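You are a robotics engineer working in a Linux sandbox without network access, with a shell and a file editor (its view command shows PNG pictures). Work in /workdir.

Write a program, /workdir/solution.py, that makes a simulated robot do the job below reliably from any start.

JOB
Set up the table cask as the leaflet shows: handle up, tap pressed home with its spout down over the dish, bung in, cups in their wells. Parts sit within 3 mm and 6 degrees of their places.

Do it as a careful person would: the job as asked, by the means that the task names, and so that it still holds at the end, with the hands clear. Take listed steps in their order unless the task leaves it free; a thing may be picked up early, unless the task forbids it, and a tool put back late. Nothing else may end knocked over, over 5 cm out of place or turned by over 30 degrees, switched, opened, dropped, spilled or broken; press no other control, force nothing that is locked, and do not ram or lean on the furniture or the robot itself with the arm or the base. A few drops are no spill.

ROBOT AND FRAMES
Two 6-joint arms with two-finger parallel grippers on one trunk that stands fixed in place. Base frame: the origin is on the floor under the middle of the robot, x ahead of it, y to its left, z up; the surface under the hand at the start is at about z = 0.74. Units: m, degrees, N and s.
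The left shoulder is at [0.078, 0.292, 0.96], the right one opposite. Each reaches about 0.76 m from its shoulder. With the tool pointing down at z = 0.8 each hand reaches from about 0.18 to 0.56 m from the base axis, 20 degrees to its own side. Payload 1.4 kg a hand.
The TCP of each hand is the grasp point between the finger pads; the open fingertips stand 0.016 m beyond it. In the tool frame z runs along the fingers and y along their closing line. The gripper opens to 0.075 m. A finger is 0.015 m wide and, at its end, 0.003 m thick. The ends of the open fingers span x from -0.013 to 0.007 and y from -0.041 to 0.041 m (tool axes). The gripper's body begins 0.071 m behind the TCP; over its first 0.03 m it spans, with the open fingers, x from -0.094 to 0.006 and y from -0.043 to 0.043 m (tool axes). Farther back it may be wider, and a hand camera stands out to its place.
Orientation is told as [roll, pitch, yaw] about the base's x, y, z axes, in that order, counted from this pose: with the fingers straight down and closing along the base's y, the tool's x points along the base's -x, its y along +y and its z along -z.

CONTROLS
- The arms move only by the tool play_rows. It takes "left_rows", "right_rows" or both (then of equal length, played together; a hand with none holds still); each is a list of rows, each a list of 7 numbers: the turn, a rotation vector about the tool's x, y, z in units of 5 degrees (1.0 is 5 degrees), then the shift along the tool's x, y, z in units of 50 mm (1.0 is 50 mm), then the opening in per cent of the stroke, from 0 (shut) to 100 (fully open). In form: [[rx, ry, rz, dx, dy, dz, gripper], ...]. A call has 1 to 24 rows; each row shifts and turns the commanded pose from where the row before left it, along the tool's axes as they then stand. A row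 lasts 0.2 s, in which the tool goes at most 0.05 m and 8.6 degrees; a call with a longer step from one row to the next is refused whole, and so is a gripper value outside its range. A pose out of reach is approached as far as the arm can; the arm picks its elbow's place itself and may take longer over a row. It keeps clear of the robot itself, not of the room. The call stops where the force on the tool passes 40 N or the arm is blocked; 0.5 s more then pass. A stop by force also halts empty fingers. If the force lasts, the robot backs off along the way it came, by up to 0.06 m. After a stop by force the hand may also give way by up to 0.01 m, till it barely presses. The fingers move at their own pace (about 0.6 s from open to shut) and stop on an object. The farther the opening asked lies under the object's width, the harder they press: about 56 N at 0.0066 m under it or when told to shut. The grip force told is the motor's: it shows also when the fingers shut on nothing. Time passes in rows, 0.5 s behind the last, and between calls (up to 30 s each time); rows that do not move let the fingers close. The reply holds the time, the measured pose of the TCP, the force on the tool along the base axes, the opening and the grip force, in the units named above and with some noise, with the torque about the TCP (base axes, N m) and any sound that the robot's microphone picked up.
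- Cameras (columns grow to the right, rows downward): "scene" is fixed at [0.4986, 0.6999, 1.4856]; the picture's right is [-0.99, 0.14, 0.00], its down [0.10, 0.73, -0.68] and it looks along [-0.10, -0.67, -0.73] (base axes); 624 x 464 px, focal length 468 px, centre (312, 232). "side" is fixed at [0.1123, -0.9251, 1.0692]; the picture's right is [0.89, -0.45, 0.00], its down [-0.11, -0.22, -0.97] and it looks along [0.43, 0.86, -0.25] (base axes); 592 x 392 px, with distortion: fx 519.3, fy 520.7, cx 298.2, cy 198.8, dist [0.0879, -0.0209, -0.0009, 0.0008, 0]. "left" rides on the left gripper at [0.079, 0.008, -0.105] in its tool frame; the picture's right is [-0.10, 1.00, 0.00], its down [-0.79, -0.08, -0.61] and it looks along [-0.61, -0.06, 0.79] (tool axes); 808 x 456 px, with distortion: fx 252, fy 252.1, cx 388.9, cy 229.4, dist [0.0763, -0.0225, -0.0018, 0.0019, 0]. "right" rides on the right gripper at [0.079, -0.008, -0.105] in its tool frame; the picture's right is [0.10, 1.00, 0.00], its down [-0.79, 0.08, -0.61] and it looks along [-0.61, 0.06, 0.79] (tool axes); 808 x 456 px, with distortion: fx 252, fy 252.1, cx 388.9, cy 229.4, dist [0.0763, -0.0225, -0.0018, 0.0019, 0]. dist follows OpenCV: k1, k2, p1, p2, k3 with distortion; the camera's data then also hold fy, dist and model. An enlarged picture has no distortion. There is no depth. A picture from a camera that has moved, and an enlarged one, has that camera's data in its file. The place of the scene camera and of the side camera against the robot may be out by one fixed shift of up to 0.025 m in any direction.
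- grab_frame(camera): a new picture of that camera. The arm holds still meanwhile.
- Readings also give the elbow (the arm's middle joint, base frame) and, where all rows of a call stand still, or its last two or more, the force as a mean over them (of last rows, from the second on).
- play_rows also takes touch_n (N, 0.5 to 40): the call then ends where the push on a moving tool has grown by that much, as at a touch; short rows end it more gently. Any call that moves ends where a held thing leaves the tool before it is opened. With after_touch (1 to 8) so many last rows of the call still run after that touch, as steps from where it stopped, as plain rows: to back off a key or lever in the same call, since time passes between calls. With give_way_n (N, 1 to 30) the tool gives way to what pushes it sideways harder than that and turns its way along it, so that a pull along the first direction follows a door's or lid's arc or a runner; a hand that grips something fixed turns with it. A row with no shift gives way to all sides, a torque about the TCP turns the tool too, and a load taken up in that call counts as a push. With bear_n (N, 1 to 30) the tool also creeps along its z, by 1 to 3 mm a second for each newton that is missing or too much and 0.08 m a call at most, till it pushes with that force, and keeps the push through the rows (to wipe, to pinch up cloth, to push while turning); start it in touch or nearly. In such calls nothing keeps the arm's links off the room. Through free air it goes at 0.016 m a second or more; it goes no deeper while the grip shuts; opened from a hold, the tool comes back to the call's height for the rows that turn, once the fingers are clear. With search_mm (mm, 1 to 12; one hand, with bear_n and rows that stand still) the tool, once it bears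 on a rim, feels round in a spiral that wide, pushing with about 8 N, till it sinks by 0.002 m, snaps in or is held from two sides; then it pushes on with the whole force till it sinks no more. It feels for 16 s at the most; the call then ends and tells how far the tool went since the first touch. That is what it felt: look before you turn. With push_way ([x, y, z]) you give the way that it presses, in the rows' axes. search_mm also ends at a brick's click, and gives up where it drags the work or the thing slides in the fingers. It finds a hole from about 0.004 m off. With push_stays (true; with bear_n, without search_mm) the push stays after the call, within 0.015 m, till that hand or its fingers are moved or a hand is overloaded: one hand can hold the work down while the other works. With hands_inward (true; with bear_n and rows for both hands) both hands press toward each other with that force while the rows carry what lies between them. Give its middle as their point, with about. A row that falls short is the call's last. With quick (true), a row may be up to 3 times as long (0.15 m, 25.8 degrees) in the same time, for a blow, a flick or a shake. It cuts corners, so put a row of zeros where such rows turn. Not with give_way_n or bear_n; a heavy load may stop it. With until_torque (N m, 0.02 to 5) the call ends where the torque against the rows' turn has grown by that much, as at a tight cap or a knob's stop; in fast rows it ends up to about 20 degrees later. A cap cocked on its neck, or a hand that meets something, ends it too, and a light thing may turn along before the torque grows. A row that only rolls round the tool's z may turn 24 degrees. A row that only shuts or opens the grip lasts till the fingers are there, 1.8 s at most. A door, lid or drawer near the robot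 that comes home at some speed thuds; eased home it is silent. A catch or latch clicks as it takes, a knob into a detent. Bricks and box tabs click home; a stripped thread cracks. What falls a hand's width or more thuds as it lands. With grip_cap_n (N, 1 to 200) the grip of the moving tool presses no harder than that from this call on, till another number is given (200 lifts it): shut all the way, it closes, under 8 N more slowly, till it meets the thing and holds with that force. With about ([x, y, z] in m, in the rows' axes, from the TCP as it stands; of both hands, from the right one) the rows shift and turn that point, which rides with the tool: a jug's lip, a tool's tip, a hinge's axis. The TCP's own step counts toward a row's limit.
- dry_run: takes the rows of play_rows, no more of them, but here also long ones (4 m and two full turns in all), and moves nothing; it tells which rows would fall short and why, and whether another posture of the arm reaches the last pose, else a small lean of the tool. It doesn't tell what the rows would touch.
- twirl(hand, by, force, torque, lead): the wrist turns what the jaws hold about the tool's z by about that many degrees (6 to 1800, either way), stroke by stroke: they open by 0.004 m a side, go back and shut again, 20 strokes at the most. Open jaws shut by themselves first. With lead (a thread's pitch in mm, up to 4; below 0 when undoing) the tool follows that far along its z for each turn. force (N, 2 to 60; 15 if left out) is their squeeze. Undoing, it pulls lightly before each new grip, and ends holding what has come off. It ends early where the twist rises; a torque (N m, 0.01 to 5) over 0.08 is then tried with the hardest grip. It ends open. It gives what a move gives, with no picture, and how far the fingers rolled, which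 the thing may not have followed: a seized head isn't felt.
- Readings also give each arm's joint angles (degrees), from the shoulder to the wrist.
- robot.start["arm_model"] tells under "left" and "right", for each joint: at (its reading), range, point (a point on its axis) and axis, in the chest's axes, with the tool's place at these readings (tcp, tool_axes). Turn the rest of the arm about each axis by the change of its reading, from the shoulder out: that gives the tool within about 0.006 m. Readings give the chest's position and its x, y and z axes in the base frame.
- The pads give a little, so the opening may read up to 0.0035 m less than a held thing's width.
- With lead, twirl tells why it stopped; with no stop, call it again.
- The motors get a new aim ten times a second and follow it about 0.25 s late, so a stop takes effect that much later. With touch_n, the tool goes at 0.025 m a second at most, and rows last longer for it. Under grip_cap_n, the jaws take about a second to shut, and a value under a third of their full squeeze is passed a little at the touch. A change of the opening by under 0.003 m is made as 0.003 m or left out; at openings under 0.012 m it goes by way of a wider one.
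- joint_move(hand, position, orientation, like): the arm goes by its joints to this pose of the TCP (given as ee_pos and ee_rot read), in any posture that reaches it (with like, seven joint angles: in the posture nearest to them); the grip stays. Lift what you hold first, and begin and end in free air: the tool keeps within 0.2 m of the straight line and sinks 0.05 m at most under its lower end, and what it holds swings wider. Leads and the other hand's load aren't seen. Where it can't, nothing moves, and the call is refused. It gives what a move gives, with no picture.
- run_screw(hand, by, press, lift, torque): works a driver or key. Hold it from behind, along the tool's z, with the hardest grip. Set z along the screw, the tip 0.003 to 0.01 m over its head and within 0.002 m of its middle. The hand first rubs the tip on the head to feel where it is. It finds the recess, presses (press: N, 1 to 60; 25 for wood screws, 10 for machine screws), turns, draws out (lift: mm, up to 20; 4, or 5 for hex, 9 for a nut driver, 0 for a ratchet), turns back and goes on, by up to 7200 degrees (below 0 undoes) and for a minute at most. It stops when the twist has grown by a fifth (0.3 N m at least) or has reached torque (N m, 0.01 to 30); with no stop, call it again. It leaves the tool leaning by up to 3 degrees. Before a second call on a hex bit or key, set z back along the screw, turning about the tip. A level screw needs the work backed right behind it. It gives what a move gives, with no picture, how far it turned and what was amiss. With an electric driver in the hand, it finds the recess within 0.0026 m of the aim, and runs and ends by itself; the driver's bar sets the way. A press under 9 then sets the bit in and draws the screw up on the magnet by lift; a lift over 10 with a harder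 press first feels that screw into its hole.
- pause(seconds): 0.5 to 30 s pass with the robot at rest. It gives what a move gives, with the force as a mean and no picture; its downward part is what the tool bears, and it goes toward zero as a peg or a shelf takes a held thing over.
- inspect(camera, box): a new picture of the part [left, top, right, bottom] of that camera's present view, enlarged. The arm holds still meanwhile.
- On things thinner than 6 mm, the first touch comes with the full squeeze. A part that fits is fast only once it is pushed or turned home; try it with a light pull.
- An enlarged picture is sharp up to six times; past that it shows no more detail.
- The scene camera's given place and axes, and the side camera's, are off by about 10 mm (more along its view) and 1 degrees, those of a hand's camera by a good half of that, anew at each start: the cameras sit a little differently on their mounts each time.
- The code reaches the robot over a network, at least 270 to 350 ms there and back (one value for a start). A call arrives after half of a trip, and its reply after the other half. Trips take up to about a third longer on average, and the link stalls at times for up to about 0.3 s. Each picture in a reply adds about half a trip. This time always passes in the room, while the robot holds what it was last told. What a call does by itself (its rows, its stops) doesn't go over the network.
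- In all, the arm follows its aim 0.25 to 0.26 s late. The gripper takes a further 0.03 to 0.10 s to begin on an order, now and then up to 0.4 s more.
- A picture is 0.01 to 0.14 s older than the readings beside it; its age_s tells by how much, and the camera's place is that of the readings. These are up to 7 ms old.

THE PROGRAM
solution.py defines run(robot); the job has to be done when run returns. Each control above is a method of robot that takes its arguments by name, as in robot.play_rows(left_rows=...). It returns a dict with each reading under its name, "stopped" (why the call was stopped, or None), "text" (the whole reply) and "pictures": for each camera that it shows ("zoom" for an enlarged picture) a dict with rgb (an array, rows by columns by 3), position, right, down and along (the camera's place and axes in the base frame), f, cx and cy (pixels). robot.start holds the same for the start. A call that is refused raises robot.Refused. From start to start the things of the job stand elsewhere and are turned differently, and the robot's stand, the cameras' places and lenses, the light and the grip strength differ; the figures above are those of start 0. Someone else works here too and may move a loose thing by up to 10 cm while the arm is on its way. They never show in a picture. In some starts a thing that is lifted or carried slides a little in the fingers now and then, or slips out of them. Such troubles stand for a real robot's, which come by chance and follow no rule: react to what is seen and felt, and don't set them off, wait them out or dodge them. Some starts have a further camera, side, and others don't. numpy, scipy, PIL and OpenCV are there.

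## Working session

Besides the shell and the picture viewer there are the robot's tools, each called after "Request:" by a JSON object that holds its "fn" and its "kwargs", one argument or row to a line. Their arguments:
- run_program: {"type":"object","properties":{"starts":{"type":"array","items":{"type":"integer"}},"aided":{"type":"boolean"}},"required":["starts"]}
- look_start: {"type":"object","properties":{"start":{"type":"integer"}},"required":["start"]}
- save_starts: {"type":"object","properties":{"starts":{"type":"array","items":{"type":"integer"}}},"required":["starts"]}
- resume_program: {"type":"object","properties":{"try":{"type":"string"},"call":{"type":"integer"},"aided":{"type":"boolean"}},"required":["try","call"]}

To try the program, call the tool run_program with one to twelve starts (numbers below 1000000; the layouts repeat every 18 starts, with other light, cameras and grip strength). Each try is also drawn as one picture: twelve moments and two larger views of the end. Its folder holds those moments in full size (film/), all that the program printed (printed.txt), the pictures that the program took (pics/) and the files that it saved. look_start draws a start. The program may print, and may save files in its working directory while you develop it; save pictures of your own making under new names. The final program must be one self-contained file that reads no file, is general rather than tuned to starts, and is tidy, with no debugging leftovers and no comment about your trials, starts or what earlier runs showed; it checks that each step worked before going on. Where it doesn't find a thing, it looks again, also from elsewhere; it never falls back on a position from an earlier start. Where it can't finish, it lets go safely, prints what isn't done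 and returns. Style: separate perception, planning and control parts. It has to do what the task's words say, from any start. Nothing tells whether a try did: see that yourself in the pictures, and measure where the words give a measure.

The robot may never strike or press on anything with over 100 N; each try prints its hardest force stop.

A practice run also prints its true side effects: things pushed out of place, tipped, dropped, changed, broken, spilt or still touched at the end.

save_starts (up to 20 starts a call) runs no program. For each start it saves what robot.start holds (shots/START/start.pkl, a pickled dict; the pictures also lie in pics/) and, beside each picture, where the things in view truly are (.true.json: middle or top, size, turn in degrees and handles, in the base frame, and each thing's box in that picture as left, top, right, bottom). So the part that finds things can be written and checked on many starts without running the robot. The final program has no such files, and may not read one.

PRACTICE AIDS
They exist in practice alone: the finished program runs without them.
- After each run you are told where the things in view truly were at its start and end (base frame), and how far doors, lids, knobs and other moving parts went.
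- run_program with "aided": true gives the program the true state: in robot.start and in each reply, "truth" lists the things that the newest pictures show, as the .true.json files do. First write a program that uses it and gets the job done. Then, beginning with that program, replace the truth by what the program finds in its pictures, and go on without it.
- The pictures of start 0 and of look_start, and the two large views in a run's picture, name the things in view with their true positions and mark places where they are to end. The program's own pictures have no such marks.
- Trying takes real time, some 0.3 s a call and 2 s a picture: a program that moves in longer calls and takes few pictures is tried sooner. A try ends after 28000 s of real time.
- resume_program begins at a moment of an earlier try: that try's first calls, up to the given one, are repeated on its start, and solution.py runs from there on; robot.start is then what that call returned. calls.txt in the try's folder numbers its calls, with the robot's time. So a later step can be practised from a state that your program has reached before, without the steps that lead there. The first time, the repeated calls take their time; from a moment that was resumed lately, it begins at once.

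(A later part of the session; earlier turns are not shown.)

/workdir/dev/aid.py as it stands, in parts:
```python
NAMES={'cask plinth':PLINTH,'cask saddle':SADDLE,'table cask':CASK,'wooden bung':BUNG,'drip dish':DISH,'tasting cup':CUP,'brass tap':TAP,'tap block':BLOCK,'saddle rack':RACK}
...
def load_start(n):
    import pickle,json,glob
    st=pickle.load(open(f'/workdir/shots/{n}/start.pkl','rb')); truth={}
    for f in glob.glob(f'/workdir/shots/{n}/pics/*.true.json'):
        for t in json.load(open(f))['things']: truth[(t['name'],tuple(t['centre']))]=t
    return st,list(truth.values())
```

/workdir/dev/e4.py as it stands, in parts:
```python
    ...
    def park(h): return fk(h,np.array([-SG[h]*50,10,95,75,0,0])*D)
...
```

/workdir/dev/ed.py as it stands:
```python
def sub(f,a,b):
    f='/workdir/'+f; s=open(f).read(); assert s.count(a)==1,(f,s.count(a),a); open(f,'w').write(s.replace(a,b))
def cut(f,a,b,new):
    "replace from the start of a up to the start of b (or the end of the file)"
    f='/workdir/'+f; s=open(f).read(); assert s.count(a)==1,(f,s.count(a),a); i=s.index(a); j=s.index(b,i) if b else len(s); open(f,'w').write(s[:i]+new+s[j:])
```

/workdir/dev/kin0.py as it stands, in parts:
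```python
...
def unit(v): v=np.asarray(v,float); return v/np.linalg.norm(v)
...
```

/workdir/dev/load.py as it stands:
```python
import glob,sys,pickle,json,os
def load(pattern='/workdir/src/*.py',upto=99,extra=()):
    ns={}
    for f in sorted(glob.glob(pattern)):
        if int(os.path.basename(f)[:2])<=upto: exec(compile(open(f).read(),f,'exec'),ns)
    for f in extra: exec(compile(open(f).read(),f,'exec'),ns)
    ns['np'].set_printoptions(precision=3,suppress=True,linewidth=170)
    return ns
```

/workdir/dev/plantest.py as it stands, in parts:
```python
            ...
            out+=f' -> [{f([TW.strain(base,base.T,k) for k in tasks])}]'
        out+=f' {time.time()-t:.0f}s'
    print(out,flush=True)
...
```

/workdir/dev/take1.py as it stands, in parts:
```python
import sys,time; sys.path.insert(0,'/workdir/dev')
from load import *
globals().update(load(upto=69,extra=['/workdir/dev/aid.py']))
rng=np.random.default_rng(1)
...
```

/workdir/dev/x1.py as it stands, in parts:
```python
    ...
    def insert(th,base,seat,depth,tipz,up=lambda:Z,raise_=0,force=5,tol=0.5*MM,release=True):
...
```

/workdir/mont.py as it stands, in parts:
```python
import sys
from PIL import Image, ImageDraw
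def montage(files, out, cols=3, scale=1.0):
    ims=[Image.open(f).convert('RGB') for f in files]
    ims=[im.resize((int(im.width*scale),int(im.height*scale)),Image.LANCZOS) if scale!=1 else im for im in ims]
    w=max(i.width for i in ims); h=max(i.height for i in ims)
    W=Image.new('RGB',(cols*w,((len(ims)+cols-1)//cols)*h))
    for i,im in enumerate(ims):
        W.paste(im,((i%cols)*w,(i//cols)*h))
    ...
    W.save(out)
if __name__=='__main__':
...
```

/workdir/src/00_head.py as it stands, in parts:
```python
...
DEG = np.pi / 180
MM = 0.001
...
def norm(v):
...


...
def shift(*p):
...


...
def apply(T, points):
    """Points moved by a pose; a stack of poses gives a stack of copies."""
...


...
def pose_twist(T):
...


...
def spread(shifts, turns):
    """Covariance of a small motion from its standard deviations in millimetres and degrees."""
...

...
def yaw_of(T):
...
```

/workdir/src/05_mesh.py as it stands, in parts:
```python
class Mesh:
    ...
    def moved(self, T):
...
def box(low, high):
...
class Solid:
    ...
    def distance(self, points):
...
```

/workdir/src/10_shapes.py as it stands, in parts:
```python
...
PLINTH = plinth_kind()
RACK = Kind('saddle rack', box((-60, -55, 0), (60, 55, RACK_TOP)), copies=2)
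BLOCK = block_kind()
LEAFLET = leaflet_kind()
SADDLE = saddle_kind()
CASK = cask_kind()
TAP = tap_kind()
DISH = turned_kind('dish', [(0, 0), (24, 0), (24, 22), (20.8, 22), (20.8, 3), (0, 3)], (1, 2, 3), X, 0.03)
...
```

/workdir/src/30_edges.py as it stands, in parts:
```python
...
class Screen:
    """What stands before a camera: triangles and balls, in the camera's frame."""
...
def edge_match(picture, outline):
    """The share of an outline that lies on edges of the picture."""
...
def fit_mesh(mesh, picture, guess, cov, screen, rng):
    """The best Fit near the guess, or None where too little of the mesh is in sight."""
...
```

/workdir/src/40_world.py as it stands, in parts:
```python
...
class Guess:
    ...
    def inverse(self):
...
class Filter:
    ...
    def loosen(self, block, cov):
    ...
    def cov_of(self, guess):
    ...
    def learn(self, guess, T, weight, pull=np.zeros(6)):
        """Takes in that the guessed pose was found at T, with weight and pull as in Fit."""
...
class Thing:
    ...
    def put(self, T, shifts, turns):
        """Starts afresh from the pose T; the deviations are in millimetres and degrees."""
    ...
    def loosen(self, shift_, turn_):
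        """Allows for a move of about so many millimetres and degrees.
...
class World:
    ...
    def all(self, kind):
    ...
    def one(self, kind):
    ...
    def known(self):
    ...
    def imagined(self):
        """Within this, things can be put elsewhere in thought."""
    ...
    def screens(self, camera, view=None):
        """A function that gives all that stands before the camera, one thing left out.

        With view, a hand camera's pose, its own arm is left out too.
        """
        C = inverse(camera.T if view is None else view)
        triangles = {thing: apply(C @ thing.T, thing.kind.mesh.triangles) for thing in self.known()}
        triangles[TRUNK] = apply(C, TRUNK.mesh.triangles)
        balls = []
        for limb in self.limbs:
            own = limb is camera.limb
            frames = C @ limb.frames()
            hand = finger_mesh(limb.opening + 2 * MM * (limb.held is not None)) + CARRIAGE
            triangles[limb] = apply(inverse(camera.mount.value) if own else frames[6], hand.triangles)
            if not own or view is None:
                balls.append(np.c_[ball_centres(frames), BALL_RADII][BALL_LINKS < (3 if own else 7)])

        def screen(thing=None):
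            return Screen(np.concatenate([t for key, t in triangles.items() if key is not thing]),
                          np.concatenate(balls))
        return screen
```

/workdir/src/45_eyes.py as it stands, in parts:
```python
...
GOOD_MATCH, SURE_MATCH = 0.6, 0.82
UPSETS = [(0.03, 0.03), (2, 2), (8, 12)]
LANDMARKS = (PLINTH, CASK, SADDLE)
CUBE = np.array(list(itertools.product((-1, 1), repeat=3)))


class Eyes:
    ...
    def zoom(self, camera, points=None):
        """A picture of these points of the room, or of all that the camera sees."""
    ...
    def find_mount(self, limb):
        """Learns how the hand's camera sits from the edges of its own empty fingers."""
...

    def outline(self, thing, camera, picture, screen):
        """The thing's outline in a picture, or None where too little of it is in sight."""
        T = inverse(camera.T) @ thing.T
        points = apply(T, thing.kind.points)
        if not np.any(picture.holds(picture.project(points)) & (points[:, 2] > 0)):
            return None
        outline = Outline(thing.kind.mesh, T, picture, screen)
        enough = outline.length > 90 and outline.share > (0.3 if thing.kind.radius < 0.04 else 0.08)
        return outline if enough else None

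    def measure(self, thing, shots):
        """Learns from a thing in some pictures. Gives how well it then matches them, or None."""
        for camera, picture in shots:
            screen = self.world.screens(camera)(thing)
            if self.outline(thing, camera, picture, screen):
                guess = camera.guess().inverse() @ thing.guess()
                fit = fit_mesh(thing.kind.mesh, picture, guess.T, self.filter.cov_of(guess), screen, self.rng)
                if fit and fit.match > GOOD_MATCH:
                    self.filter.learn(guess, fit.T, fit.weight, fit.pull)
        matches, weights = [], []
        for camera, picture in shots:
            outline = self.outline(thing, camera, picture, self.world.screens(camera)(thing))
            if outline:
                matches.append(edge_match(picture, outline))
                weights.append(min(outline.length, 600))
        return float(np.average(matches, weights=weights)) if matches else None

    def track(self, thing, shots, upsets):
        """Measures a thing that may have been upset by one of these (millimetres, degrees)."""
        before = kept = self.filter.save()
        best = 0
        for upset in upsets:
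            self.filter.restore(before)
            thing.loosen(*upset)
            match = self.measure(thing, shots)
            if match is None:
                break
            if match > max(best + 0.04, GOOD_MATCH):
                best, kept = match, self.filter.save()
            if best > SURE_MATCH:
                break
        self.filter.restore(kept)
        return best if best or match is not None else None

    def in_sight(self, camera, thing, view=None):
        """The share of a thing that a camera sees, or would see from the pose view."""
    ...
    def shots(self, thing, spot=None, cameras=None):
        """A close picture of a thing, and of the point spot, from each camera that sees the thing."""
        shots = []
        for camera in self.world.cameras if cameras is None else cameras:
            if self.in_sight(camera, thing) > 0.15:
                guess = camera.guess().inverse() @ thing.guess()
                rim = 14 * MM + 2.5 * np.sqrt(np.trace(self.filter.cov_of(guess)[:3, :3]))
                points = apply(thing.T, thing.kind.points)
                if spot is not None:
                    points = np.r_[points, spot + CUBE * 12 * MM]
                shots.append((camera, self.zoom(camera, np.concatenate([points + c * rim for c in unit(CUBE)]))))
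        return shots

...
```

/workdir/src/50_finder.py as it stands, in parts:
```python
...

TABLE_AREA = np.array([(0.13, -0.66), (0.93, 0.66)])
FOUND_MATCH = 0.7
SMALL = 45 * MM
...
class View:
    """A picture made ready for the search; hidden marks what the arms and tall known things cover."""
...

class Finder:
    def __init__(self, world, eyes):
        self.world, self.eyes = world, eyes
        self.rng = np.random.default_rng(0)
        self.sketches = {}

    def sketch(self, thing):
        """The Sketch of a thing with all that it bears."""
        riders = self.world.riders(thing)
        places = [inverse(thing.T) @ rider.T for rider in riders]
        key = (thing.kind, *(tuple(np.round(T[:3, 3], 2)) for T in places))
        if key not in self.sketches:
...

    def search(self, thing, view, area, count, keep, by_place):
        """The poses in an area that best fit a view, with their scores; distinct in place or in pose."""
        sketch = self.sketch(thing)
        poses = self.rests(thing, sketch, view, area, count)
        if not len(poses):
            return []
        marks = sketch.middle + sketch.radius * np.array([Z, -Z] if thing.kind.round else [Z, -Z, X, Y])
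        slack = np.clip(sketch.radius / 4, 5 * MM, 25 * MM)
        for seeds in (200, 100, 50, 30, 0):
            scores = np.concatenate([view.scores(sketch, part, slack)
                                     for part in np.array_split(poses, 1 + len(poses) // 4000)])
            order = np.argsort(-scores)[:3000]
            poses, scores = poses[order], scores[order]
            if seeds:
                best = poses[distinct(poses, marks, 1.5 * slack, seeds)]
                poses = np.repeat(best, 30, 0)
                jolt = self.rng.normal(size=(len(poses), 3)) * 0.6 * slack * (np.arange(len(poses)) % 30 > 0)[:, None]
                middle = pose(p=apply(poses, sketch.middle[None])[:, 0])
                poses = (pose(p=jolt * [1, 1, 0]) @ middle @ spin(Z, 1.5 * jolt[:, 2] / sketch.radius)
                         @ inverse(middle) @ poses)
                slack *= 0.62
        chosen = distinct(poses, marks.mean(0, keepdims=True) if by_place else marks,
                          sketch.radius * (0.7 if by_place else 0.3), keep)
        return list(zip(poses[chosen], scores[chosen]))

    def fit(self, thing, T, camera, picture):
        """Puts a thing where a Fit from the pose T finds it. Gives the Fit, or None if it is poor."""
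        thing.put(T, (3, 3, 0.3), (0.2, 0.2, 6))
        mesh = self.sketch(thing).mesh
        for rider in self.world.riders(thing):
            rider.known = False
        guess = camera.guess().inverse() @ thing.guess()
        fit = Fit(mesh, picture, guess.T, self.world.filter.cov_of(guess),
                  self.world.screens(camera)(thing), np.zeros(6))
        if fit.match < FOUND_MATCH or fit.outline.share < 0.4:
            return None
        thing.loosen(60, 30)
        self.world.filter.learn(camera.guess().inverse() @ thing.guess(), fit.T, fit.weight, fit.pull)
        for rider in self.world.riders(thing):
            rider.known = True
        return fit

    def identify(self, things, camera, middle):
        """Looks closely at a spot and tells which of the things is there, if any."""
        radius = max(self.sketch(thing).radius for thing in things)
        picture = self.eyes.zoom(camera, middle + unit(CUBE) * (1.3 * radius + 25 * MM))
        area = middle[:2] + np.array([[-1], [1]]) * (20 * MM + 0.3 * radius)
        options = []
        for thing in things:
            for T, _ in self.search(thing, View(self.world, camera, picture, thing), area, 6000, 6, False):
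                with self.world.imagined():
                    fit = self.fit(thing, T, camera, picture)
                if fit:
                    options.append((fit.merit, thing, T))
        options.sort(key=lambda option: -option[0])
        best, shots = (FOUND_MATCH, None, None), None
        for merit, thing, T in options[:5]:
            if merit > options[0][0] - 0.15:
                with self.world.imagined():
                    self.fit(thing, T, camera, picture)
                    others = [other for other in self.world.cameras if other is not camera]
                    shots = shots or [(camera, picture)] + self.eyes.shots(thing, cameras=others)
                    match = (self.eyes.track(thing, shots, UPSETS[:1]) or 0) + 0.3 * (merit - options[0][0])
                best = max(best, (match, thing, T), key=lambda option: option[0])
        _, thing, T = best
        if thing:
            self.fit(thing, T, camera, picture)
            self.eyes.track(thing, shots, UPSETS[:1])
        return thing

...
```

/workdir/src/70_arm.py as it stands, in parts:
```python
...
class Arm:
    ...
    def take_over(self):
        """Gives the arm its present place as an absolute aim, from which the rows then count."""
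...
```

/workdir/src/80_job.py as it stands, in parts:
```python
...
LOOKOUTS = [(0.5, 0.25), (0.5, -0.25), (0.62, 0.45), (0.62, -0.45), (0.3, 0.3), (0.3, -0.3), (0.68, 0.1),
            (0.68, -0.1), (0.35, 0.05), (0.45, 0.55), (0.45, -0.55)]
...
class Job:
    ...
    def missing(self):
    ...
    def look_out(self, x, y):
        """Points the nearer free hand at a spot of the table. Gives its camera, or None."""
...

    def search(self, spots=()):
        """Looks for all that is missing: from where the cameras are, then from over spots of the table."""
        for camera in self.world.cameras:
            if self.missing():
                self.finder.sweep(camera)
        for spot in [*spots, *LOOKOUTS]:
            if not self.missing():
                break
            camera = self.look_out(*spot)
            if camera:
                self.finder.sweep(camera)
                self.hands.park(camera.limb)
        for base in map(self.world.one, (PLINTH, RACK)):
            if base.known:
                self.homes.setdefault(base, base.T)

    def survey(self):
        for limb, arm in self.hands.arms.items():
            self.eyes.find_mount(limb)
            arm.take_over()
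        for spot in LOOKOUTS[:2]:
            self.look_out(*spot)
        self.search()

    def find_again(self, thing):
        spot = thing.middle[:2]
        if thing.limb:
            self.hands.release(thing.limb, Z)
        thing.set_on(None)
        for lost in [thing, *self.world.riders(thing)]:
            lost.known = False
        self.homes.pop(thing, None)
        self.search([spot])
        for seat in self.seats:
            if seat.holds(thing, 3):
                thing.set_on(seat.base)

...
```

```bash
cd /workdir; python mont.py /tmp/m.png 2 0.75 shots/1/pics/000_scene.png shots/4/pics/000_scene.png shots/7/pics/000_scene.png shots/8/pics/000_scene.png | tail -1; sed -n 44,119p src/20_robot.py
```

```text
def jacobian(frames, point):
    """Shift of a point of the hand and turn of the hand for each joint, in the frames' axes."""
    axes = np.einsum('...jab,jb->...ja', frames[..., :6, :3, :3], JOINT_AXES)
    levers = np.asarray(point)[..., None, :] - frames[..., :6, :3, 3]
    return np.swapaxes(np.concatenate([np.cross(axes, levers), axes], -1), -1, -2)


def joint_torques(frames, point, force):
    """Torques that a force on a point of the hand puts on the joints."""
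    return np.einsum('...ij,...i->...j', jacobian(frames, point)[..., :3, :], force)


def own_weight(frames):
    torques = 0
    for link, mass, centre in LINK_MASSES:
        point = frames[..., link, :3, :3] @ centre + frames[..., link, :3, 3]
        torques = torques + joint_torques(frames, point, mass * GRAVITY) * (np.arange(6) <= link)
    return torques


# A finger's sections in the tool's frame: z, its x range, its y range beyond half the opening.
FINGER = np.array([(-66, -94, 7, 4, 24), (-58, -94, 7, 4, 24), (-51.7, -75, 6.7, 3.3, 23.8),
                   (-43.3, -56.5, 6.5, 2.8, 20.7), (-12, -29.3, 6.5, 0.8, 7.5),
                   (5, -14, 6.3, 0, 4.5), (14.9, -4.2, 6.4, 0, 2.7)])
CARRIAGE = box((-94, -48, -87), (7, 48, -58)).blank()


def finger_mesh(opening, sections=FINGER):
    """Both fingers, with a crease along the inner edge that faces the hand's camera."""
    half = opening / 2 / MM
    meshes = []
    for side, crease in ((1, 1), (-1, 2)):
        rings = []
        for z, x0, x1, inner, outer in sections:
            y0, y1 = sorted([side * (half + inner), side * (half + outer)])
            rings.append([(x0, y0, z), (x1, y0, z), (x1, y1, z), (x0, y1, z)])
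        meshes.append(loft(rings))
        meshes[-1].crease[crease:-4:4] = True
    return meshes[0] + meshes[1]


def finger_points():
    """Points on the faces of each finger of a shut hand."""
    points = []
    for z in (15, 11, 6, 1, -5, -11, -17, -23, -30, -37, -44, -51, -58):
        x0, x1, inner, outer = (np.interp(z, FINGER[:, 0], column) for column in FINGER.T[1:])
        count = 2 + int((x1 - x0) / (6 + (15 - z) / 20))
        points += [(x, y, z) for x in np.linspace(x0, x1, count) for y in (inner, outer)]
    return {side: np.array(points) * [MM, side * MM, MM] for side in (1, -1)}


FINGER_POINTS = finger_points()

# Balls (x, y, z, radius) that cover the arm, for each of its frames.
ARM_BALLS = {
    1: [(0, 0, z, 48 if z in (0, 264) else 38) for z in range(0, 265, 44)],
    2: [(-35, 0, 20, 42)] + [(-60, 0, z, 36) for z in range(45, 246, 40)],
    3: [(0, 0, 0, 44), (-57, 0, 74, 40), (-30, 0, 45, 36), (25, 0, 55, 28)],
    4: [(0, 0, 0, 38), (0, 0, 30, 35)],
    6: [(-44, 0, -105, 35), (-88, 0, -100, 22), (88, 0, -117, 26)]
       + [(x, 0, -118, 11) for x in (0, 20, 40, 60)]
       + [(x, y, -75, 15) for x in (-84, -58, -30, -4) for y in (-37, -13, 13, 37)],
}
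ARM_BALLS = {link: np.array(balls) * MM for link, balls in ARM_BALLS.items()}
BALL_RADII = np.concatenate([balls[:, 3] for balls in ARM_BALLS.values()])
BALL_LINKS = np.array([link for link, balls in ARM_BALLS.items() for _ in balls])
SLAB = box((-90, -450, 790), (170, 450, 856))
TRUNK = Kind('trunk', SLAB, [SLAB, rod((0, 0, 800), (0, 0, 1700), 45, 12)]
             + [rod((60, y, 800), (60, y, 890), 55, 12) for y in (-300, 300)])


def ball_centres(frames):
    return np.concatenate([apply(frames[..., link, :, :], balls[:, :3])
                           for link, balls in ARM_BALLS.items()], -2)
```

View /tmp/m.png

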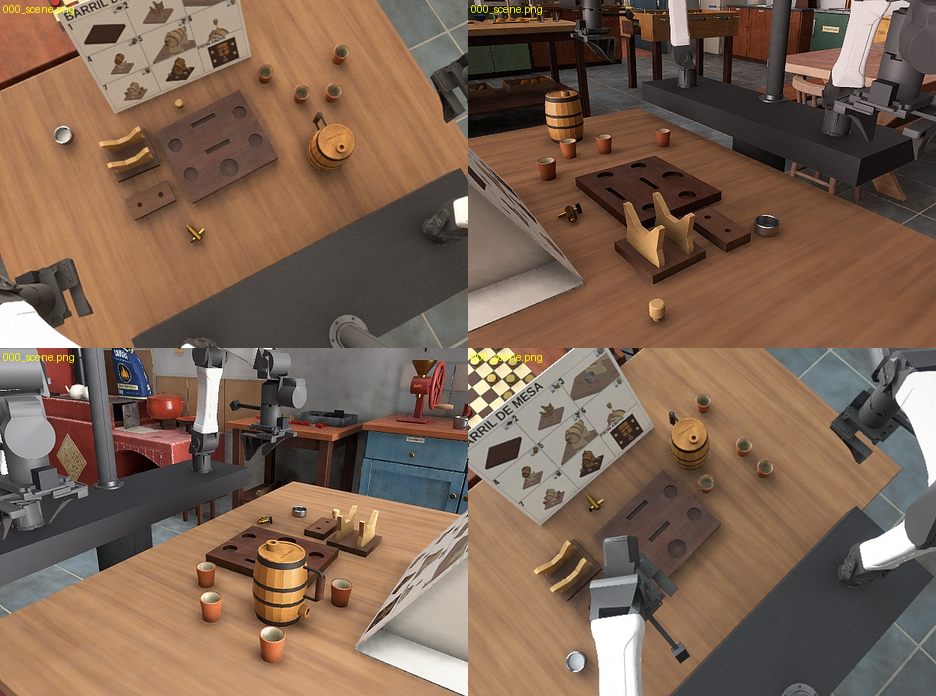

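```bash
cd /workdir; cat dev/ed.py; cat > /tmp/e1.py <<'E'
import sys; sys.path.insert(0,'/workdir/dev')
from ed import *
f='src/45_eyes.py'
sub(f,'''    def outline(self, thing, camera, picture, screen):''','''    def anchors(self):
        return [thing for thing in self.world.known() if thing.kind in ANCHORS and not thing.limb]

    def oriented(self, camera):
        """Whether it is well known where the things are as seen from this camera."""
        anchors = self.anchors()
        if not anchors:
            return True
        guess = camera.guess().inverse() @ anchors[0].guess()
        R = guess.T[:3, :3]
        return np.trace((R @ self.filter.cov_of(guess)[:3, :3] @ R.T)[:2, :2]) < (7 * MM) ** 2

    def orient(self, camera, picture):
        """Finds a camera's place from all the large things at once. Tells whether it could."""
        anchors = self.anchors()
        if anchors and not self.oriented(camera):
            first = anchors[0]
            meshes = [thing.kind.mesh.moved(inverse(first.T) @ thing.T) for thing in anchors]
            guess = camera.guess().inverse() @ first.guess()
            fits = [fit_mesh(sum(meshes[1:], meshes[0]), picture, guess.T, self.filter.cov_of(guess) * widen,
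                             self.world.screens(camera)(*anchors), self.rng) for widen in (1, 1, 2.5)]
            fit = max(filter(None, fits), key=lambda fit: fit.merit, default=None)
            if fit is None or fit.match < GOOD_MATCH or fit.outline.length < 500:
                return False
            self.filter.learn(guess, fit.T, np.linalg.inv(spread(3, 0.6)))
        for thing in anchors:
            if thing.kind in LANDMARKS:
                self.track(thing, [(camera, picture)], UPSETS[:1])
        return self.oriented(camera)

    def outline(self, thing, camera, picture, screen):''')
sub(f,'''LANDMARKS = (PLINTH, CASK, SADDLE)
''','''LANDMARKS = (PLINTH, CASK, SADDLE)
ANCHORS = (PLINTH, LEAFLET, CASK, RACK, BLOCK)
''')
f='src/40_world.py'
sub(f,'''        def screen(thing=None):
            return Screen(np.concatenate([t for key, t in triangles.items() if key is not thing]),''','''        def screen(*without):
            return Screen(np.concatenate([t for key, t in triangles.items() if key not in without]),''')
sub(f,"all that stands before the camera, one thing left out.","all that stands before the camera, some things left out.")
E
python /tmp/e1.py
cat > dev/fake.py <<'E'
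import cv2, numpy as np
class Fake:
    """inspect from the start's pictures"""
    class Refused(Exception): pass
    def __init__(s,st): s.start=st; s.n=0
    def inspect(s,camera,box):
        s.n+=1; d=s.start['pictures'][camera]; h,w=d['rgb'].shape[:2]
        K=np.array([[d['f'],0,d['cx']-.5],[0,d.get('fy',d['f']),d['cy']-.5],[0,0,1]]); dist=np.array(d.get('dist',[0]*5),float)
        c=cv2.undistortPoints(np.array([[box[:2]],[box[2:]],[[box[0],box[3]]],[[box[2],box[1]]]],float)-.5,K,dist).reshape(-1,2); lo,hi=c.min(0),c.max(0)
        z=min(w/(box[2]-box[0]),2.5); f=d['f']*z; size=((hi-lo)*f).astype(int)
        K2=np.array([[f,0,-lo[0]*f-.5],[0,f,-lo[1]*f-.5],[0,0,1]])
        m=cv2.initUndistortRectifyMap(K,dist,None,K2,tuple(size),cv2.CV_32FC1)
        o=dict(d,rgb=cv2.remap(np.ascontiguousarray(d['rgb']),*m,cv2.INTER_CUBIC,borderMode=cv2.BORDER_REPLICATE),f=f,cx=K2[0,2]+.5,cy=K2[1,2]+.5); o.pop('dist',None)
        return dict(pictures=dict(zoom=o))
E
cat > dev/lock1.py <<'E'
import sys,time; sys.path.insert(0,'/workdir/dev')
from load import *
from fake import Fake
globals().update(load(extra=['/workdir/dev/aid.py']))
SK={}
for n in map(int,sys.argv[1:]):
    st,tr=load_start(n); w=World(st); E=Eyes(Fake(st),w); F=Finder(w,E); F.sketches=SK; cam=w.fixed_cameras[0]; pic=E.zoom(cam); t=time.time()
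    out=f'{n}: mounts {[E.find_mount(l) for l in w.limbs]}'
    for k in (PLINTH,LEAFLET,CASK):
        th=w.one(k); fits=[]
        for T,s in F.search(th,View(w,cam,pic,th),TABLE_AREA,30000,5,False):
            with w.imagined():
                fit=F.fit(th,T,cam,pic)
            if fit: fits.append((fit.merit,T))
        if fits: F.fit(th,max(fits,key=lambda a:a[0])[1],cam,pic)
        else: out+=f' no {k.name}'
    for c in w.cameras[1:]:
        p=E.zoom(c); T0=c.T; ok=E.orient(c,p); o=E.outline(w.one(PLINTH),c,p,w.screens(c)(w.one(PLINTH)))
        out+=f' | {c.name} {ok} {o and round(edge_match(p,o),2)} {o and round(o.length)} {(norm(pose_twist(inverse(T0)@c.T).reshape(2,3))/[MM,DEG]).round(1)}'
    print(out,f'{time.time()-t:.0f}s',flush=True)
E
export OMP_NUM_THREADS=1; (python dev/lock1.py $(seq 0 8) > /tmp/a.txt 2>&1 &  python dev/lock1.py $(seq 9 17) > /tmp/b.txt 2>&1; wait); cat /tmp/a.txt /tmp/b.txt
```

```text
def sub(f,a,b):
    f='/workdir/'+f; s=open(f).read(); assert s.count(a)==1,(f,s.count(a),a); open(f,'w').write(s.replace(a,b))
def cut(f,a,b,new):
    "replace from the start of a up to the start of b (or the end of the file)"
    f='/workdir/'+f; s=open(f).read(); assert s.count(a)==1,(f,s.count(a),a); i=s.index(a); j=s.index(b,i) if b else len(s); open(f,'w').write(s[:i]+new+s[j:])
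0: mounts [True, True] | side True 0.89 836 [14.1  0.4] | left True 0.98 919 [9.5 2.9] | right True 0.96 1158 [3.7 2.7] 4s
1: mounts [True, True] | side True 0.84 484 [16.   0.4] | left True 0.97 936 [6.9 2.7] | right True 0.92 921 [3.9 1.7] 4s
2: mounts [True, True] | side True 0.95 878 [14.9  0.6] | left True 0.99 1125 [3.3 2.2] | right True 0.97 1208 [3.4 2.1] 3s
3: mounts [True, True] | side True 0.83 832 [8.3 0.4] | left True 0.93 717 [6.7 1.4] | right True 0.97 879 [3.5 2.6] 3s
4: mounts [True, True] | side True 0.92 1006 [18.   0.5] | left True 0.96 1319 [14.7  5.6] | right True 0.93 1393 [11.2  3.3] 3s
5: mounts [True, True] | side True 0.96 698 [16.   0.5] | left True 0.98 980 [9.  3.6] | right True 0.96 863 [8.8 3.2] 4s
6: mounts [True, True] | side True 0.89 709 [10.2  0.5] | left True 0.97 929 [14.7  2. ] | right True 0.95 823 [11.7  5.2] 3s
7: mounts [True, True] no plinth | side True None None [7.6 0.7] | left False None None [0. 0.] | right True 0.44 244 [9.8 2. ] 3s
8: mounts [True, True] | side True 0.89 869 [14.9  0.7] | left True 0.97 1322 [5.1 4.7] | right True 0.96 1136 [4.3 1.6] 4s
9: mounts [True, True] | side True 0.87 664 [6.8 0.9] | left True 0.93 911 [5.4 3.1] | right True 0.95 1193 [6.5 3. ] 4s
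10: mounts [True, True] | side True 0.94 828 [10.7  0.2] | left True 0.95 919 [16.8  7.2] | right True 0.94 892 [9.4 1.5] 4s
11: mounts [True, True] | side True 0.88 767 [17.9  0.5] | left True 0.98 1442 [8.8 5.6] | right True 0.95 1407 [12.5  5.4] 4s
12: mounts [True, True] | side True 0.9 653 [13.7  0.8] | left True 0.98 873 [2.8 1.8] | right True 0.91 1061 [2.5 3.7] 4s
13: mounts [True, True] | side True 0.88 1006 [14.2  0.5] | left True 0.97 1152 [7.4 2.2] | right True 0.94 957 [5.8 4.2] 4s
14: mounts [True, True] | side True 0.96 601 [18.9  0.8] | left True 0.96 816 [10.2  1.2] | right True 0.94 1036 [12.2  3.9] 4s
15: mounts [True, True] | side True 0.97 1090 [11.5  0.7] | left True 0.97 1385 [9.3 4.8] | right True 0.98 1532 [15.9  4.1] 4s
16: mounts [True, True] | side True 0.92 697 [16.5  0.6] | left True 0.98 1243 [14.5  1.6] | right True 0.94 1454 [6.  2.4] 3s
17: mounts [True, True] | side True 0.85 721 [19.1  0.2] | left True 0.95 872 [8.6 2.9] | right True 0.93 1457 [10.   3.9] 4s
```

```bash
cd /workdir; cat > /tmp/e2.py <<'E'
import sys; sys.path.insert(0,'/workdir/dev')
from ed import *
f='src/45_eyes.py'
cut(f,'''        matches, weights = [], []
''','''    def track(''','''        found = self.matches(thing, shots).values()
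        return np.average([m for m, _ in found], weights=[min(n, 600) for _, n in found]) if found else None

    def matches(self, thing, shots):
        """For each camera that shows a thing, the share of its outline that is on edges, and its length."""
        found = {}
        for camera, picture in shots:
            outline = self.outline(thing, camera, picture, self.world.screens(camera)(thing))
            if outline:
                found[camera] = edge_match(picture, outline), outline.length
        return found

''')
sub(f,"            if self.in_sight(camera, thing) > 0.15:","            if self.oriented(camera) and self.in_sight(camera, thing) > 0.15:")
f='src/50_finder.py'
sub(f,"TABLE_AREA = np.array([(0.13, -0.66), (0.93, 0.66)])","WORK_AREA = np.array([(0.17, -0.62), (0.76, 0.62)])\nLEAFLET_AREA = np.array([(0.6, -0.5), (1.0, 0.5)])")
sub(f,"        self.sketches = {}\n","        self.sketches = {}\n        self.hints = []\n")
sub(f,'''class Finder:
''','''class Finder:
    """hints are the spots where one camera alone has seen something."""

''')
cut(f,"    def identify(",None,'''    def evidence(self, thing, match, length):
        """The length of outline that is found less that which is not; standing upright is likelier."""
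        return (2 * match - 1) * length * (1 if thing.kind is TAP or thing.T[2, 2] > 0.9 else 0.85)

    def options(self, things, camera, picture, area):
        """The few (thing, pose) that best explain a close picture."""
        options = []
        for thing in things:
            for T, _ in self.search(thing, View(self.world, camera, picture, thing), area, 6000, 7, False):
                with self.world.imagined():
                    fit = self.fit(thing, T, camera, picture)
                    if fit:
                        options.append((self.evidence(thing, 0.15 + fit.merit, fit.outline.length), thing, T))
        return [option[1:] for option in sorted(options, key=lambda option: -option[0])[:5]]

    def identify(self, things, camera, middle):
        """Looks closely at a spot and tells which of the things is there, if any.

        A small thing has to show in two cameras, or plainly in that of a near hand.
        """
        radius = max(self.sketch(thing).radius for thing in things)
        picture = self.eyes.zoom(camera, middle + unit(CUBE) * (1.3 * radius + 25 * MM))
        area = middle[:2] + np.array([[-1], [1]]) * (20 * MM + 0.3 * radius)
        shots, best = None, (0, None, None)
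        for thing, T in self.options(things, camera, picture, area):
            others = [other for other in self.world.cameras if other is not camera and self.eyes.oriented(other)]
            with self.world.imagined():
                self.fit(thing, T, camera, picture)
                shots = shots or [(camera, picture)] + [
                    (other, self.eyes.zoom(other, thing.middle + unit(CUBE) * (1.3 * radius + 15 * MM)))
                    for other in others if self.world.all(thing.kind)[0] is not self.world.one(PLINTH)
                    and self.eyes.in_sight(other, thing) > 0.25]
                self.eyes.track(thing, shots, UPSETS[:1])
                found = self.eyes.matches(thing, shots)
                votes = sum(1 if match > FOUND_MATCH else -0.5 * (match < 0.5) for match, _ in found.values())
                plain = thing.kind.radius > 2 * SMALL or (
                    camera.limb and norm(camera.T[:3, 3] - middle) < 0.5 and found.get(camera, [0])[0] > 0.85)
                if votes >= 1.5 or plain and votes >= 1:
                    evidence = sum(self.evidence(thing, *values) for values in found.values())
                    best = max(best, (evidence, thing, T), key=lambda option: option[0])
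                elif votes > 0.5 and all(norm(thing.middle[:2] - spot) > 50 * MM for spot in self.hints):
                    self.hints.append(thing.middle[:2])
        _, thing, T = best
        if thing:
            self.fit(thing, T, camera, picture)
            self.eyes.track(thing, shots, UPSETS[:1])
            self.hints = [spot for spot in self.hints if norm(thing.middle[:2] - spot) > 25 * MM]
        return thing

    def sweep(self, camera, picture, things):
        """Searches one camera's view for those of the things that are missing."""
        empty = {}
        for thing in things:
            if thing.known or thing.base or not self.eyes.oriented(camera):
                continue
            small = thing.kind.radius < SMALL
            area = LEAFLET_AREA if thing.kind is LEAFLET else WORK_AREA
            for T, _ in self.search(thing, View(self.world, camera, picture, thing), area, 30000,
                                    5 if small else 3, True):
                middle = apply(T, self.sketch(thing).middle)
                tried = empty.setdefault(small or thing.kind, [])
                if any(norm(middle - spot) < 15 * MM for spot in tried):
                    continue
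                tried.append(middle)
                rivals = {other.kind: other for other in self.world.things[::-1]
                          if small and other.kind.radius < SMALL and not other.known and not other.base}
                if self.identify(list({**rivals, thing.kind: thing}.values()), camera, middle) is thing:
                    break

    def scan(self, cameras):
        """Searches the views of these cameras for all that is missing.

        The largest things come first, since they tell where the other cameras are.
        """
        pictures = {camera: self.eyes.zoom(camera) for camera in cameras}
        for things in (self.world.things[:3], self.world.things):
            for camera, picture in pictures.items():
                if not all(thing.known for thing in things) and self.eyes.orient(camera, picture):
                    self.sweep(camera, picture, things)
            for camera, picture in pictures.items():
                self.eyes.oriented(camera) or self.eyes.orient(camera, picture)
''')
sub(f,'''            others = [other for other in self.world.cameras if other is not camera and self.eyes.oriented(other)]
            with self.world.imagined():
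                self.fit(thing, T, camera, picture)
                shots = shots or [(camera, picture)] + [
                    (other, self.eyes.zoom(other, thing.middle + unit(CUBE) * (1.3 * radius + 15 * MM)))
                    for other in others if self.world.all(thing.kind)[0] is not self.world.one(PLINTH)
                    and self.eyes.in_sight(other, thing) > 0.25]
''','''            with self.world.imagined():
                self.fit(thing, T, camera, picture)
                shots = shots or [(camera, picture)] + [
                    (other, self.eyes.zoom(other, thing.middle + unit(CUBE) * (1.3 * radius + 15 * MM)))
                    for other in self.world.cameras if other is not camera and self.eyes.oriented(other)
                    and self.eyes.in_sight(other, thing) > 0.25]
''')
E
python /tmp/e2.py
cat > dev/find2.py <<'E'
import sys,time; sys.path.insert(0,'/workdir/dev')
from load import *
from fake import Fake
globals().update(load(extra=['/workdir/dev/aid.py']))
SK={}
for n in map(int,sys.argv[1:]):
    st,tr=load_start(n); w=World(st); R=Fake(st); E=Eyes(R,w); F=Finder(w,E); F.sketches=SK; t=time.time()
    [E.find_mount(l) for l in w.limbs]; F.scan(w.cameras)
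    d0=[np.array(x['centre'][:2])-w.one(PLINTH).middle[:2] for x in tr if x['name']=='cask plinth'][0]
    out=f'{n}: missing {[x.kind.name for x in w.things if not x.known]} hints {np.round(F.hints,2).tolist()} shift {(d0/MM).round()}'
    for th in w.known():
        c=[x for x in tr if NAMES.get(x['name']) is th.kind]
        if c:
            x=min(c,key=lambda x:norm(th.middle[:2]+d0-x['centre'][:2])); e=norm(th.middle[:2]+d0-x['centre'][:2])
            if e>7*MM: out+=f' | {th.kind.name} off {e/MM:.0f}'
            if th.kind is not TAP and abs(np.arccos(np.clip(th.T[2,2],-1,1))/DEG-x['tilt'])>20: out+=f' | {th.kind.name} tilt'
            if th.kind in (CASK,PLINTH) and abs((yaw_of(th.T)/DEG-x['yaw']+180)%360-180)>3: out+=f" | {th.kind.name} yaw {yaw_of(th.T)/DEG-x['yaw']:.0f}"
    pickle.dump((shift(*d0,0)@w.one(TAP).T) if w.one(TAP).known else None,open(f'/workdir/shots/{n}/tap.pkl','wb'))
    print(out,R.n,'pics',f'{time.time()-t:.0f}s',flush=True)
E
export OMP_NUM_THREADS=1; (python dev/find2.py $(seq 0 8) > /tmp/a.txt 2>&1 &  python dev/find2.py $(seq 9 17) > /tmp/b.txt 2>&1; wait); cat /tmp/a.txt /tmp/b.txt
```

```text
0: missing [] hints [] shift [-1. -2.] 45 pics 29s
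1: missing [] hints [] shift [-7. -3.] | cask yaw -3 44 pics 32s
2: missing [] hints [] shift [-1.  2.] | dish off 429 | dish tilt 44 pics 27s
3: missing [] hints [] shift [14. -0.] 45 pics 31s
4: missing [] hints [[0.5, -0.56]] shift [-3.  9.] 46 pics 34s
5: missing ['dish'] hints [] shift [-3.  1.] | cask yaw -3 92 pics 58s
6: missing [] hints [] shift [14.  5.] 43 pics 28s
7: missing ['cask', 'cup'] hints [[0.64, -0.22]] shift [11.  2.] 75 pics 55s
8: missing [] hints [] shift [-6. -8.] 61 pics 39s
9: missing [] hints [] shift [-9.  0.] 69 pics 42s
10: missing [] hints [[0.54, 0.37], [0.59, 0.38]] shift [ 7. -4.] 49 pics 41s
11: missing [] hints [] shift [-10.  -6.] | cask yaw 5 46 pics 29s
12: missing ['tap'] hints [] shift [-9. -1.] | cask yaw -7 61 pics 38s
13: missing [] hints [] shift [-6. -3.] 44 pics 25s
14: missing [] hints [[0.69, 0.07]] shift [-28. -14.] 48 pics 32s
15: missing [] hints [] shift [-9.  5.] 50 pics 31s
16: missing ['tap'] hints [] shift [  5. -10.] 62 pics 37s
17: missing ['cup'] hints [] shift [-16.   3.] 72 pics 34s
```

```bash
cd /workdir; cat > /tmp/t.py <<'E'
import sys,time; sys.path.insert(0,'/workdir/dev')
from load import *
from fake import Fake
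globals().update(load(extra=['/workdir/dev/aid.py']))
st,tr=load_start(2); w=World(st); R=Fake(st); E=Eyes(R,w); F=Finder(w,E)
old=F.identify
def ident(things,camera,middle):
    th=old(things,camera,middle); 
    if things[-1].kind.radius<SMALL: print(camera.name,things[-1].kind.name,middle[:2],th and (th.kind.name,th.middle,th.T[2,:3].round(1),{c.name:np.round(v,2) for c,v in E.matches(th,E.shots(th)).items()}))
    return th
F.identify=ident
[E.find_mount(l) for l in w.limbs]; F.scan(w.cameras)
print([(t['name'],t['centre']) for t in tr if t['name'] in('drip dish','tap block','cask plinth')])
E
OMP_NUM_THREADS=1 python /tmp/t.py
```

```text
scene cup [ 0.413 -0.242] ('cup', array([ 0.416, -0.244,  0.763]), array([ 0., -0.,  1.]), {'scene': array([  0.9 , 563.69]), 'side': array([  0.93, 318.3 ]), 'left': array([  0.97, 599.24]), 'right': array([  0.92, 551.19])})
scene cup [ 0.313 -0.348] ('cup', array([ 0.31 , -0.348,  0.763]), array([-0.,  0.,  1.]), {'scene': array([  0.85, 580.32]), 'side': array([  0.91, 304.26]), 'left': array([  0.99, 502.46]), 'right': array([  0.88, 655.92])})
scene cup [ 0.396 -0.332] ('cup', array([ 0.397, -0.333,  0.763]), array([ 0., -0.,  1.]), {'scene': array([  0.85, 616.98]), 'side': array([  0.92, 273.8 ]), 'left': array([  0.96, 657.47]), 'right': array([  0.68, 256.5 ])})
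scene cup [ 0.569 -0.398] ('cup', array([ 0.57 , -0.4  ,  0.765]), array([ 0., -0.,  1.]), {'scene': array([  0.93, 792.04]), 'side': array([  0.88, 111.  ]), 'left': array([  0.92, 319.5 ]), 'right': array([  0.9 , 342.08])})
scene dish [ 0.427 -0.046] ('dish', array([ 0.403, -0.008,  0.755]), array([-0., -0., -1.]), {'scene': array([  1.  , 125.88]), 'side': array([  0.97, 102.76]), 'left': array([  1. , 226.5]), 'right': array([  1., 171.])})
scene tap [0.485 0.42 ] ('tap', array([0.484, 0.415, 0.75 ]), array([1. , 0.2, 0. ]), {'scene': array([  0.79, 257.95]), 'side': array([  0.83, 548.58]), 'left': array([  0.73, 354.26]), 'right': array([  0.73, 148.5 ])})
scene bung [0.529 0.202] ('bung', array([0.531, 0.198, 0.756]), array([-0.,  0.,  1.]), {'scene': array([  0.82, 207.  ]), 'side': array([  0.77, 232.5 ]), 'left': array([  0.74, 241.5 ]), 'right': array([  0.76, 249.  ])})
[('cask plinth', [0.475, -0.004, 0.752]), ('drip dish', [0.591, 0.381, 0.751]), ('tap block', [0.45, 0.23, 0.75])]
```

```bash
cd /workdir; cat > /tmp/e3.py <<'E'
import sys; sys.path.insert(0,'/workdir/dev')
from ed import *
f='src/50_finder.py'
sub(f,'''        if fit.match < FOUND_MATCH or fit.outline.share < 0.4:
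            return None
''','''        if fit.match < FOUND_MATCH or fit.outline.share < 0.4 or self.overlaps(thing):
            return None
''')
sub(f,'''    def fit(self, thing, T, camera, picture):''','''    def overlaps(self, thing):
        points = apply(thing.T, thing.kind.points)
        return any(solid.distance(apply(inverse(other.T), points)).min() < -7 * MM
                   for other in self.world.known() if other is not thing for solid in other.kind.solids)

    def fit(self, thing, T, camera, picture):''')
E
python /tmp/e3.py; OMP_NUM_THREADS=1 python dev/find2.py 2; grep -n "class Solid" -A32 src/05_mesh.py; sed -n 7,48p src/60_space.py
cat > /tmp/t.py <<'E'
import sys,time; sys.path.insert(0,'/workdir/dev')
from load import *
globals().update(load(extra=['/workdir/dev/aid.py']))
for n in range(18):
    T=pickle.load(open(f'/workdir/shots/{n}/tap.pkl','rb'))
    if T is not None: print(n,T[:2,3].round(2),round(np.degrees(np.arctan2(T[1,2],T[0,2]))),T[2,:3].round(1),end=' | ')
E
python /tmp/t.py
```

```text
2: missing [] hints [] shift [-1.  2.] | dish off 429 | dish tilt 44 pics 24s
117:class Solid:
118-    """Convex piece around some corners, kept as planes for quick distances."""
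119-
120-    def __init__(self, corners):
121-        corners = np.reshape(corners, (-1, 3))
122-        hull = ConvexHull(corners)
123-        self.corners = corners[hull.vertices]
124-        self.normals = unit(np.unique(np.round(np.r_[hull.equations[:, :3], BEVELS], 2), axis=0)).astype(np.float32)
125-        self.offsets = (corners @ self.normals.T).max(0).astype(np.float32)
126-        self.middle = ((corners.min(0) + corners.max(0)) / 2).astype(np.float32)
127-        self.half = (np.ptp(corners, axis=0) / 2).astype(np.float32)
128-
129-    def box_distance(self, points):
130-        """Never more than the distance, and quicker."""
131-        out = abs(points - self.middle) - self.half
132-        return np.maximum(np.maximum(out[..., 0], out[..., 1]), out[..., 2])
133-
134-    def distance(self, points):
135-        return (points @ self.normals.T - self.offsets).max(-1)
136-
137-
138-def surface_points(mesh, cell):
139-    """About one point in each cell of a grid that the mesh passes through, extremes preferred."""
140-    points = []
141-    for corners in mesh.triangles:
142-        steps = np.linspace(0, 1, 2 + int(2 * norm(corners - np.roll(corners, 1, 0)).max() / cell))
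143-        a, b = (g.ravel() for g in np.meshgrid(steps, steps))
144-        points.append(np.c_[a, (1 - a) * b, (1 - a) * (1 - b)] @ corners)
145-    points = np.concatenate(points)
146-    points = points[np.argsort(-norm(points - (points.min(0) + points.max(0)) / 2))]
147-    return points[np.unique(np.floor(points / cell), axis=0, return_index=True)[1]]
FAR = 35 * MM
ARM_ROOM = 4 * MM
TRAVEL_ROOM = 30 * MM
TABLE_GRAZE = 2 * MM


def solid_gap(solids, poses, points, radii=0):
    """Least distance, up to FAR, of some solids from points or balls given in each of the poses."""
    gaps = np.full(len(poses), FAR)
    radii = np.broadcast_to(radii, len(points))
    middle = points.mean(0)
    centres = poses[:, :3, :3] @ middle + poses[:, :3, 3]
    reach = (norm(points - middle) + radii).max() + FAR
    for solid in solids:
        near = np.flatnonzero(solid.box_distance(centres) < reach)
        if len(near):
            moved = apply(poses[near].astype(np.float32), points.astype(np.float32))
            distance = solid.box_distance(moved) - radii
            close = distance < np.minimum(gaps[near], FAR)[:, None]
            distance[close] = solid.distance(moved[close]) - np.broadcast_to(radii, close.shape)[close]
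            gaps[near] = np.minimum(gaps[near], distance.min(1))
    return gaps


def hand_gap(gap, tools, openings):
    """Least distance of the fingers and the hand's body from what the function gap measures."""
    jaw = np.multiply.outer(openings, Y / 2)
    body = ARM_BALLS[6]
    return np.min([gap(tools, body[:, :3], body[:, 3] + ARM_ROOM)]
                  + [gap(tools @ shift(side * jaw), points) for side, points in FINGER_POINTS.items()], 0)


def body_gap(solids, T):
    """The function that measures distances from some solids at the pose T."""
    return lambda poses, *balls: solid_gap(solids, inverse(T) @ poses, *balls)


@functools.cache
def finger_solids(*openings):
    """Solids that cover the fingers at all of these openings, given in millimetres."""
    return [Solid([np.split(finger_mesh(opening * MM, part).triangles, 2)[side] for opening in openings])
            for part in (FINGER[1:4], FINGER[3:]) for side in (0, 1)]
0 [0.32 0.14] 42 [1.  0.2 0. ] | 1 [0.34 0.22] -161 [ 1.   0.2 -0. ] | 2 [0.48 0.43] -71 [1.  0.2 0. ] | 3 [0.45 0.43] -59 [1.  0.2 0. ] | 4 [0.66 0.13] -101 [1.  0.2 0. ] | 5 [0.32 0.14] -29 [1.  0.2 0. ] | 6 [0.41 0.43] 78 [ 1.   0.2 -0. ] | 7 [0.32 0.26] 75 [1.  0.2 0. ] | 8 [0.68 0.02] 178 [1.  0.2 0. ] | 9 [0.33 0.1 ] -137 [1.  0.2 0. ] | 10 [0.51 0.46] 144 [1.  0.2 0. ] | 11 [0.3  0.43] 46 [1.  0.2 0. ] | 13 [ 0.32 -0.  ] -178 [ 1.   0.2 -0. ] | 14 [0.29 0.08] 84 [1.  0.2 0. ] | 15 [0.36 0.2 ] -49 [1.  0.2 0. ] | 17 [0.6  0.44] 119 [1.  0.2 0. ] | 
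```

```bash
cd /workdir; cat > /tmp/t.py <<'E'
import sys,time; sys.path.insert(0,'/workdir/dev')
from load import *
from fake import Fake
globals().update(load(extra=['/workdir/dev/aid.py']))
st,tr=load_start(2); w=World(st); R=Fake(st); E=Eyes(R,w); F=Finder(w,E)
[E.find_mount(l) for l in w.limbs]; F.scan(w.cameras)
d=w.one(DISH); p=w.one(PLINTH); print(d.T,p.T,F.overlaps(d)); L=apply(inverse(p.T)@d.T,DISH.points); print(L.min(0),L.max(0),p.kind.solids[0].distance(L).min(), np.unique(DISH.points[:,2].round(3)))
E
OMP_NUM_THREADS=1 python /tmp/t.py
```

```text
[[ 0.313 -0.95   0.012  0.402]
 [-0.95  -0.313  0.01  -0.006]
 [-0.005 -0.014 -1.     0.765]
 [ 0.     0.     0.     1.   ]] [[ 0.004  1.    -0.003  0.476]
 [-1.     0.004 -0.001 -0.006]
 [-0.001  0.003  1.     0.742]
 [ 0.     0.     0.     1.   ]] True
[-0.024 -0.097  0.002] [ 0.024 -0.049  0.024] -0.01157656188000182 [0.    0.003 0.007 0.009 0.013 0.019 0.022]
```

```bash
cd /workdir; cat > /tmp/e3.py <<'E'
import sys; sys.path.insert(0,'/workdir/dev')
from ed import *
f='src/50_finder.py'
sub(f,'''        thing.loosen(60, 30)
''','''        thing.put(T, (60, 60, 0.7), (0.5, 0.5, 30))
''')
sub(f,"                if votes >= 1.5 or plain and votes >= 1:\n","                if self.overlaps(thing):\n                    continue\n                if votes >= 1.5 or plain and votes >= 1:\n")
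f='src/80_job.py'
cut(f,"    def search(self","    def find_again(",'''    def search(self, spots=()):
        """Looks for all that is missing: from where the cameras are, then from over spots of the table."""
        spots = [*spots, *LOOKOUTS]
        self.finder.hints = []
        self.finder.scan(self.world.cameras)
        for _ in range(len(spots)):
            if self.missing():
                hinted = self.finder.hints and len(spots) % 2
                spot = self.finder.hints.pop(0) if hinted else spots[0]
                spots = spots[1:] + [spots[0]] * 2 * bool(hinted)
                camera = self.look_out(*spot)
                if camera:
                    self.finder.scan([camera])
                    self.hands.park(camera.limb)
        for base in map(self.world.one, (PLINTH, RACK)):
            if base.known:
                self.homes.setdefault(base, base.T)

    def survey(self):
        for limb, arm in self.hands.arms.items():
            self.eyes.find_mount(limb)
            arm.take_over()
        self.search()

''')
cut(f,"        spots = [*spots, *LOOKOUTS]\n","        for base in map(",'''        self.finder.hints = list(spots)
        self.finder.scan(self.world.cameras)
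        lookouts = iter(LOOKOUTS)
        for count in range(len(LOOKOUTS)):
            if not self.missing():
                break
            spot = self.finder.hints.pop(0) if self.finder.hints and count % 3 != 2 else next(lookouts)
            camera = self.look_out(*spot)
            if camera:
                self.finder.scan([camera])
                self.hands.park(camera.limb)
            if count == 1 and self.missing():
                self.finder.scan(self.world.fixed_cameras)
''')
E
python /tmp/e3.py; OMP_NUM_THREADS=1 python dev/find2.py 2 5
```

```text
2: missing [] hints [] shift [-1.  1.] 49 pics 28s
5: missing [] hints [] shift [2. 1.] 90 pics 60s
```

```bash
cd /workdir; sed -n 18,62p src/80_job.py; ls runs/*/pics 2>/dev/null | head -3; python - <<'E'
import pickle
st=pickle.load(open('/workdir/shots/8/start.pkl','rb')); print(st['arm_model']['left']['range'])
E
```

```text
        self.planner = Planner(self.world)
        self.towing = Towing(self.world, self.planner)
        self.hands = Hands(robot, self.world, self.eyes, self.planner)
        self.seats = []
        self.homes = {}

    def missing(self):
        return [thing for thing in self.world.things if not thing.known]

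    def look_out(self, x, y):
        """Points the nearer free hand at a spot of the table. Gives its camera, or None."""
        point = np.array([x, y, TABLE_Z])
        for limb in sorted(self.world.limbs, key=lambda limb: norm(limb.root[:3, 3] - point)):
            q = None if limb.held else self.planner.viewpoint(limb, point)
            if q is not None:
                self.hands.arms[limb].jaws(STROKE)
                self.hands.travel(limb, q)
                return self.world.hand_cameras[limb]
        return None

    def search(self, spots=()):
        """Looks for all that is missing: from where the cameras are, then from over spots of the table."""
        self.finder.hints = list(spots)
        self.finder.scan(self.world.cameras)
        lookouts = iter(LOOKOUTS)
        for count in range(len(LOOKOUTS)):
            if not self.missing():
                break
            spot = self.finder.hints.pop(0) if self.finder.hints and count % 3 != 2 else next(lookouts)
            camera = self.look_out(*spot)
            if camera:
                self.finder.scan([camera])
                self.hands.park(camera.limb)
            if count == 1 and self.missing():
                self.finder.scan(self.world.fixed_cameras)
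        for base in map(self.world.one, (PLINTH, RACK)):
            if base.known:
                self.homes.setdefault(base, base.T)

    def survey(self):
        for limb, arm in self.hands.arms.items():
            self.eyes.find_mount(limb)
            arm.take_over()
        self.search()

[[-148.0, 173.0], [-88.0, 118.0], [0.0, 0.0], [2.0, 175.0], [-88.0, 88.0], [2.0, 178.0], [-118.0, 118.0]]
```

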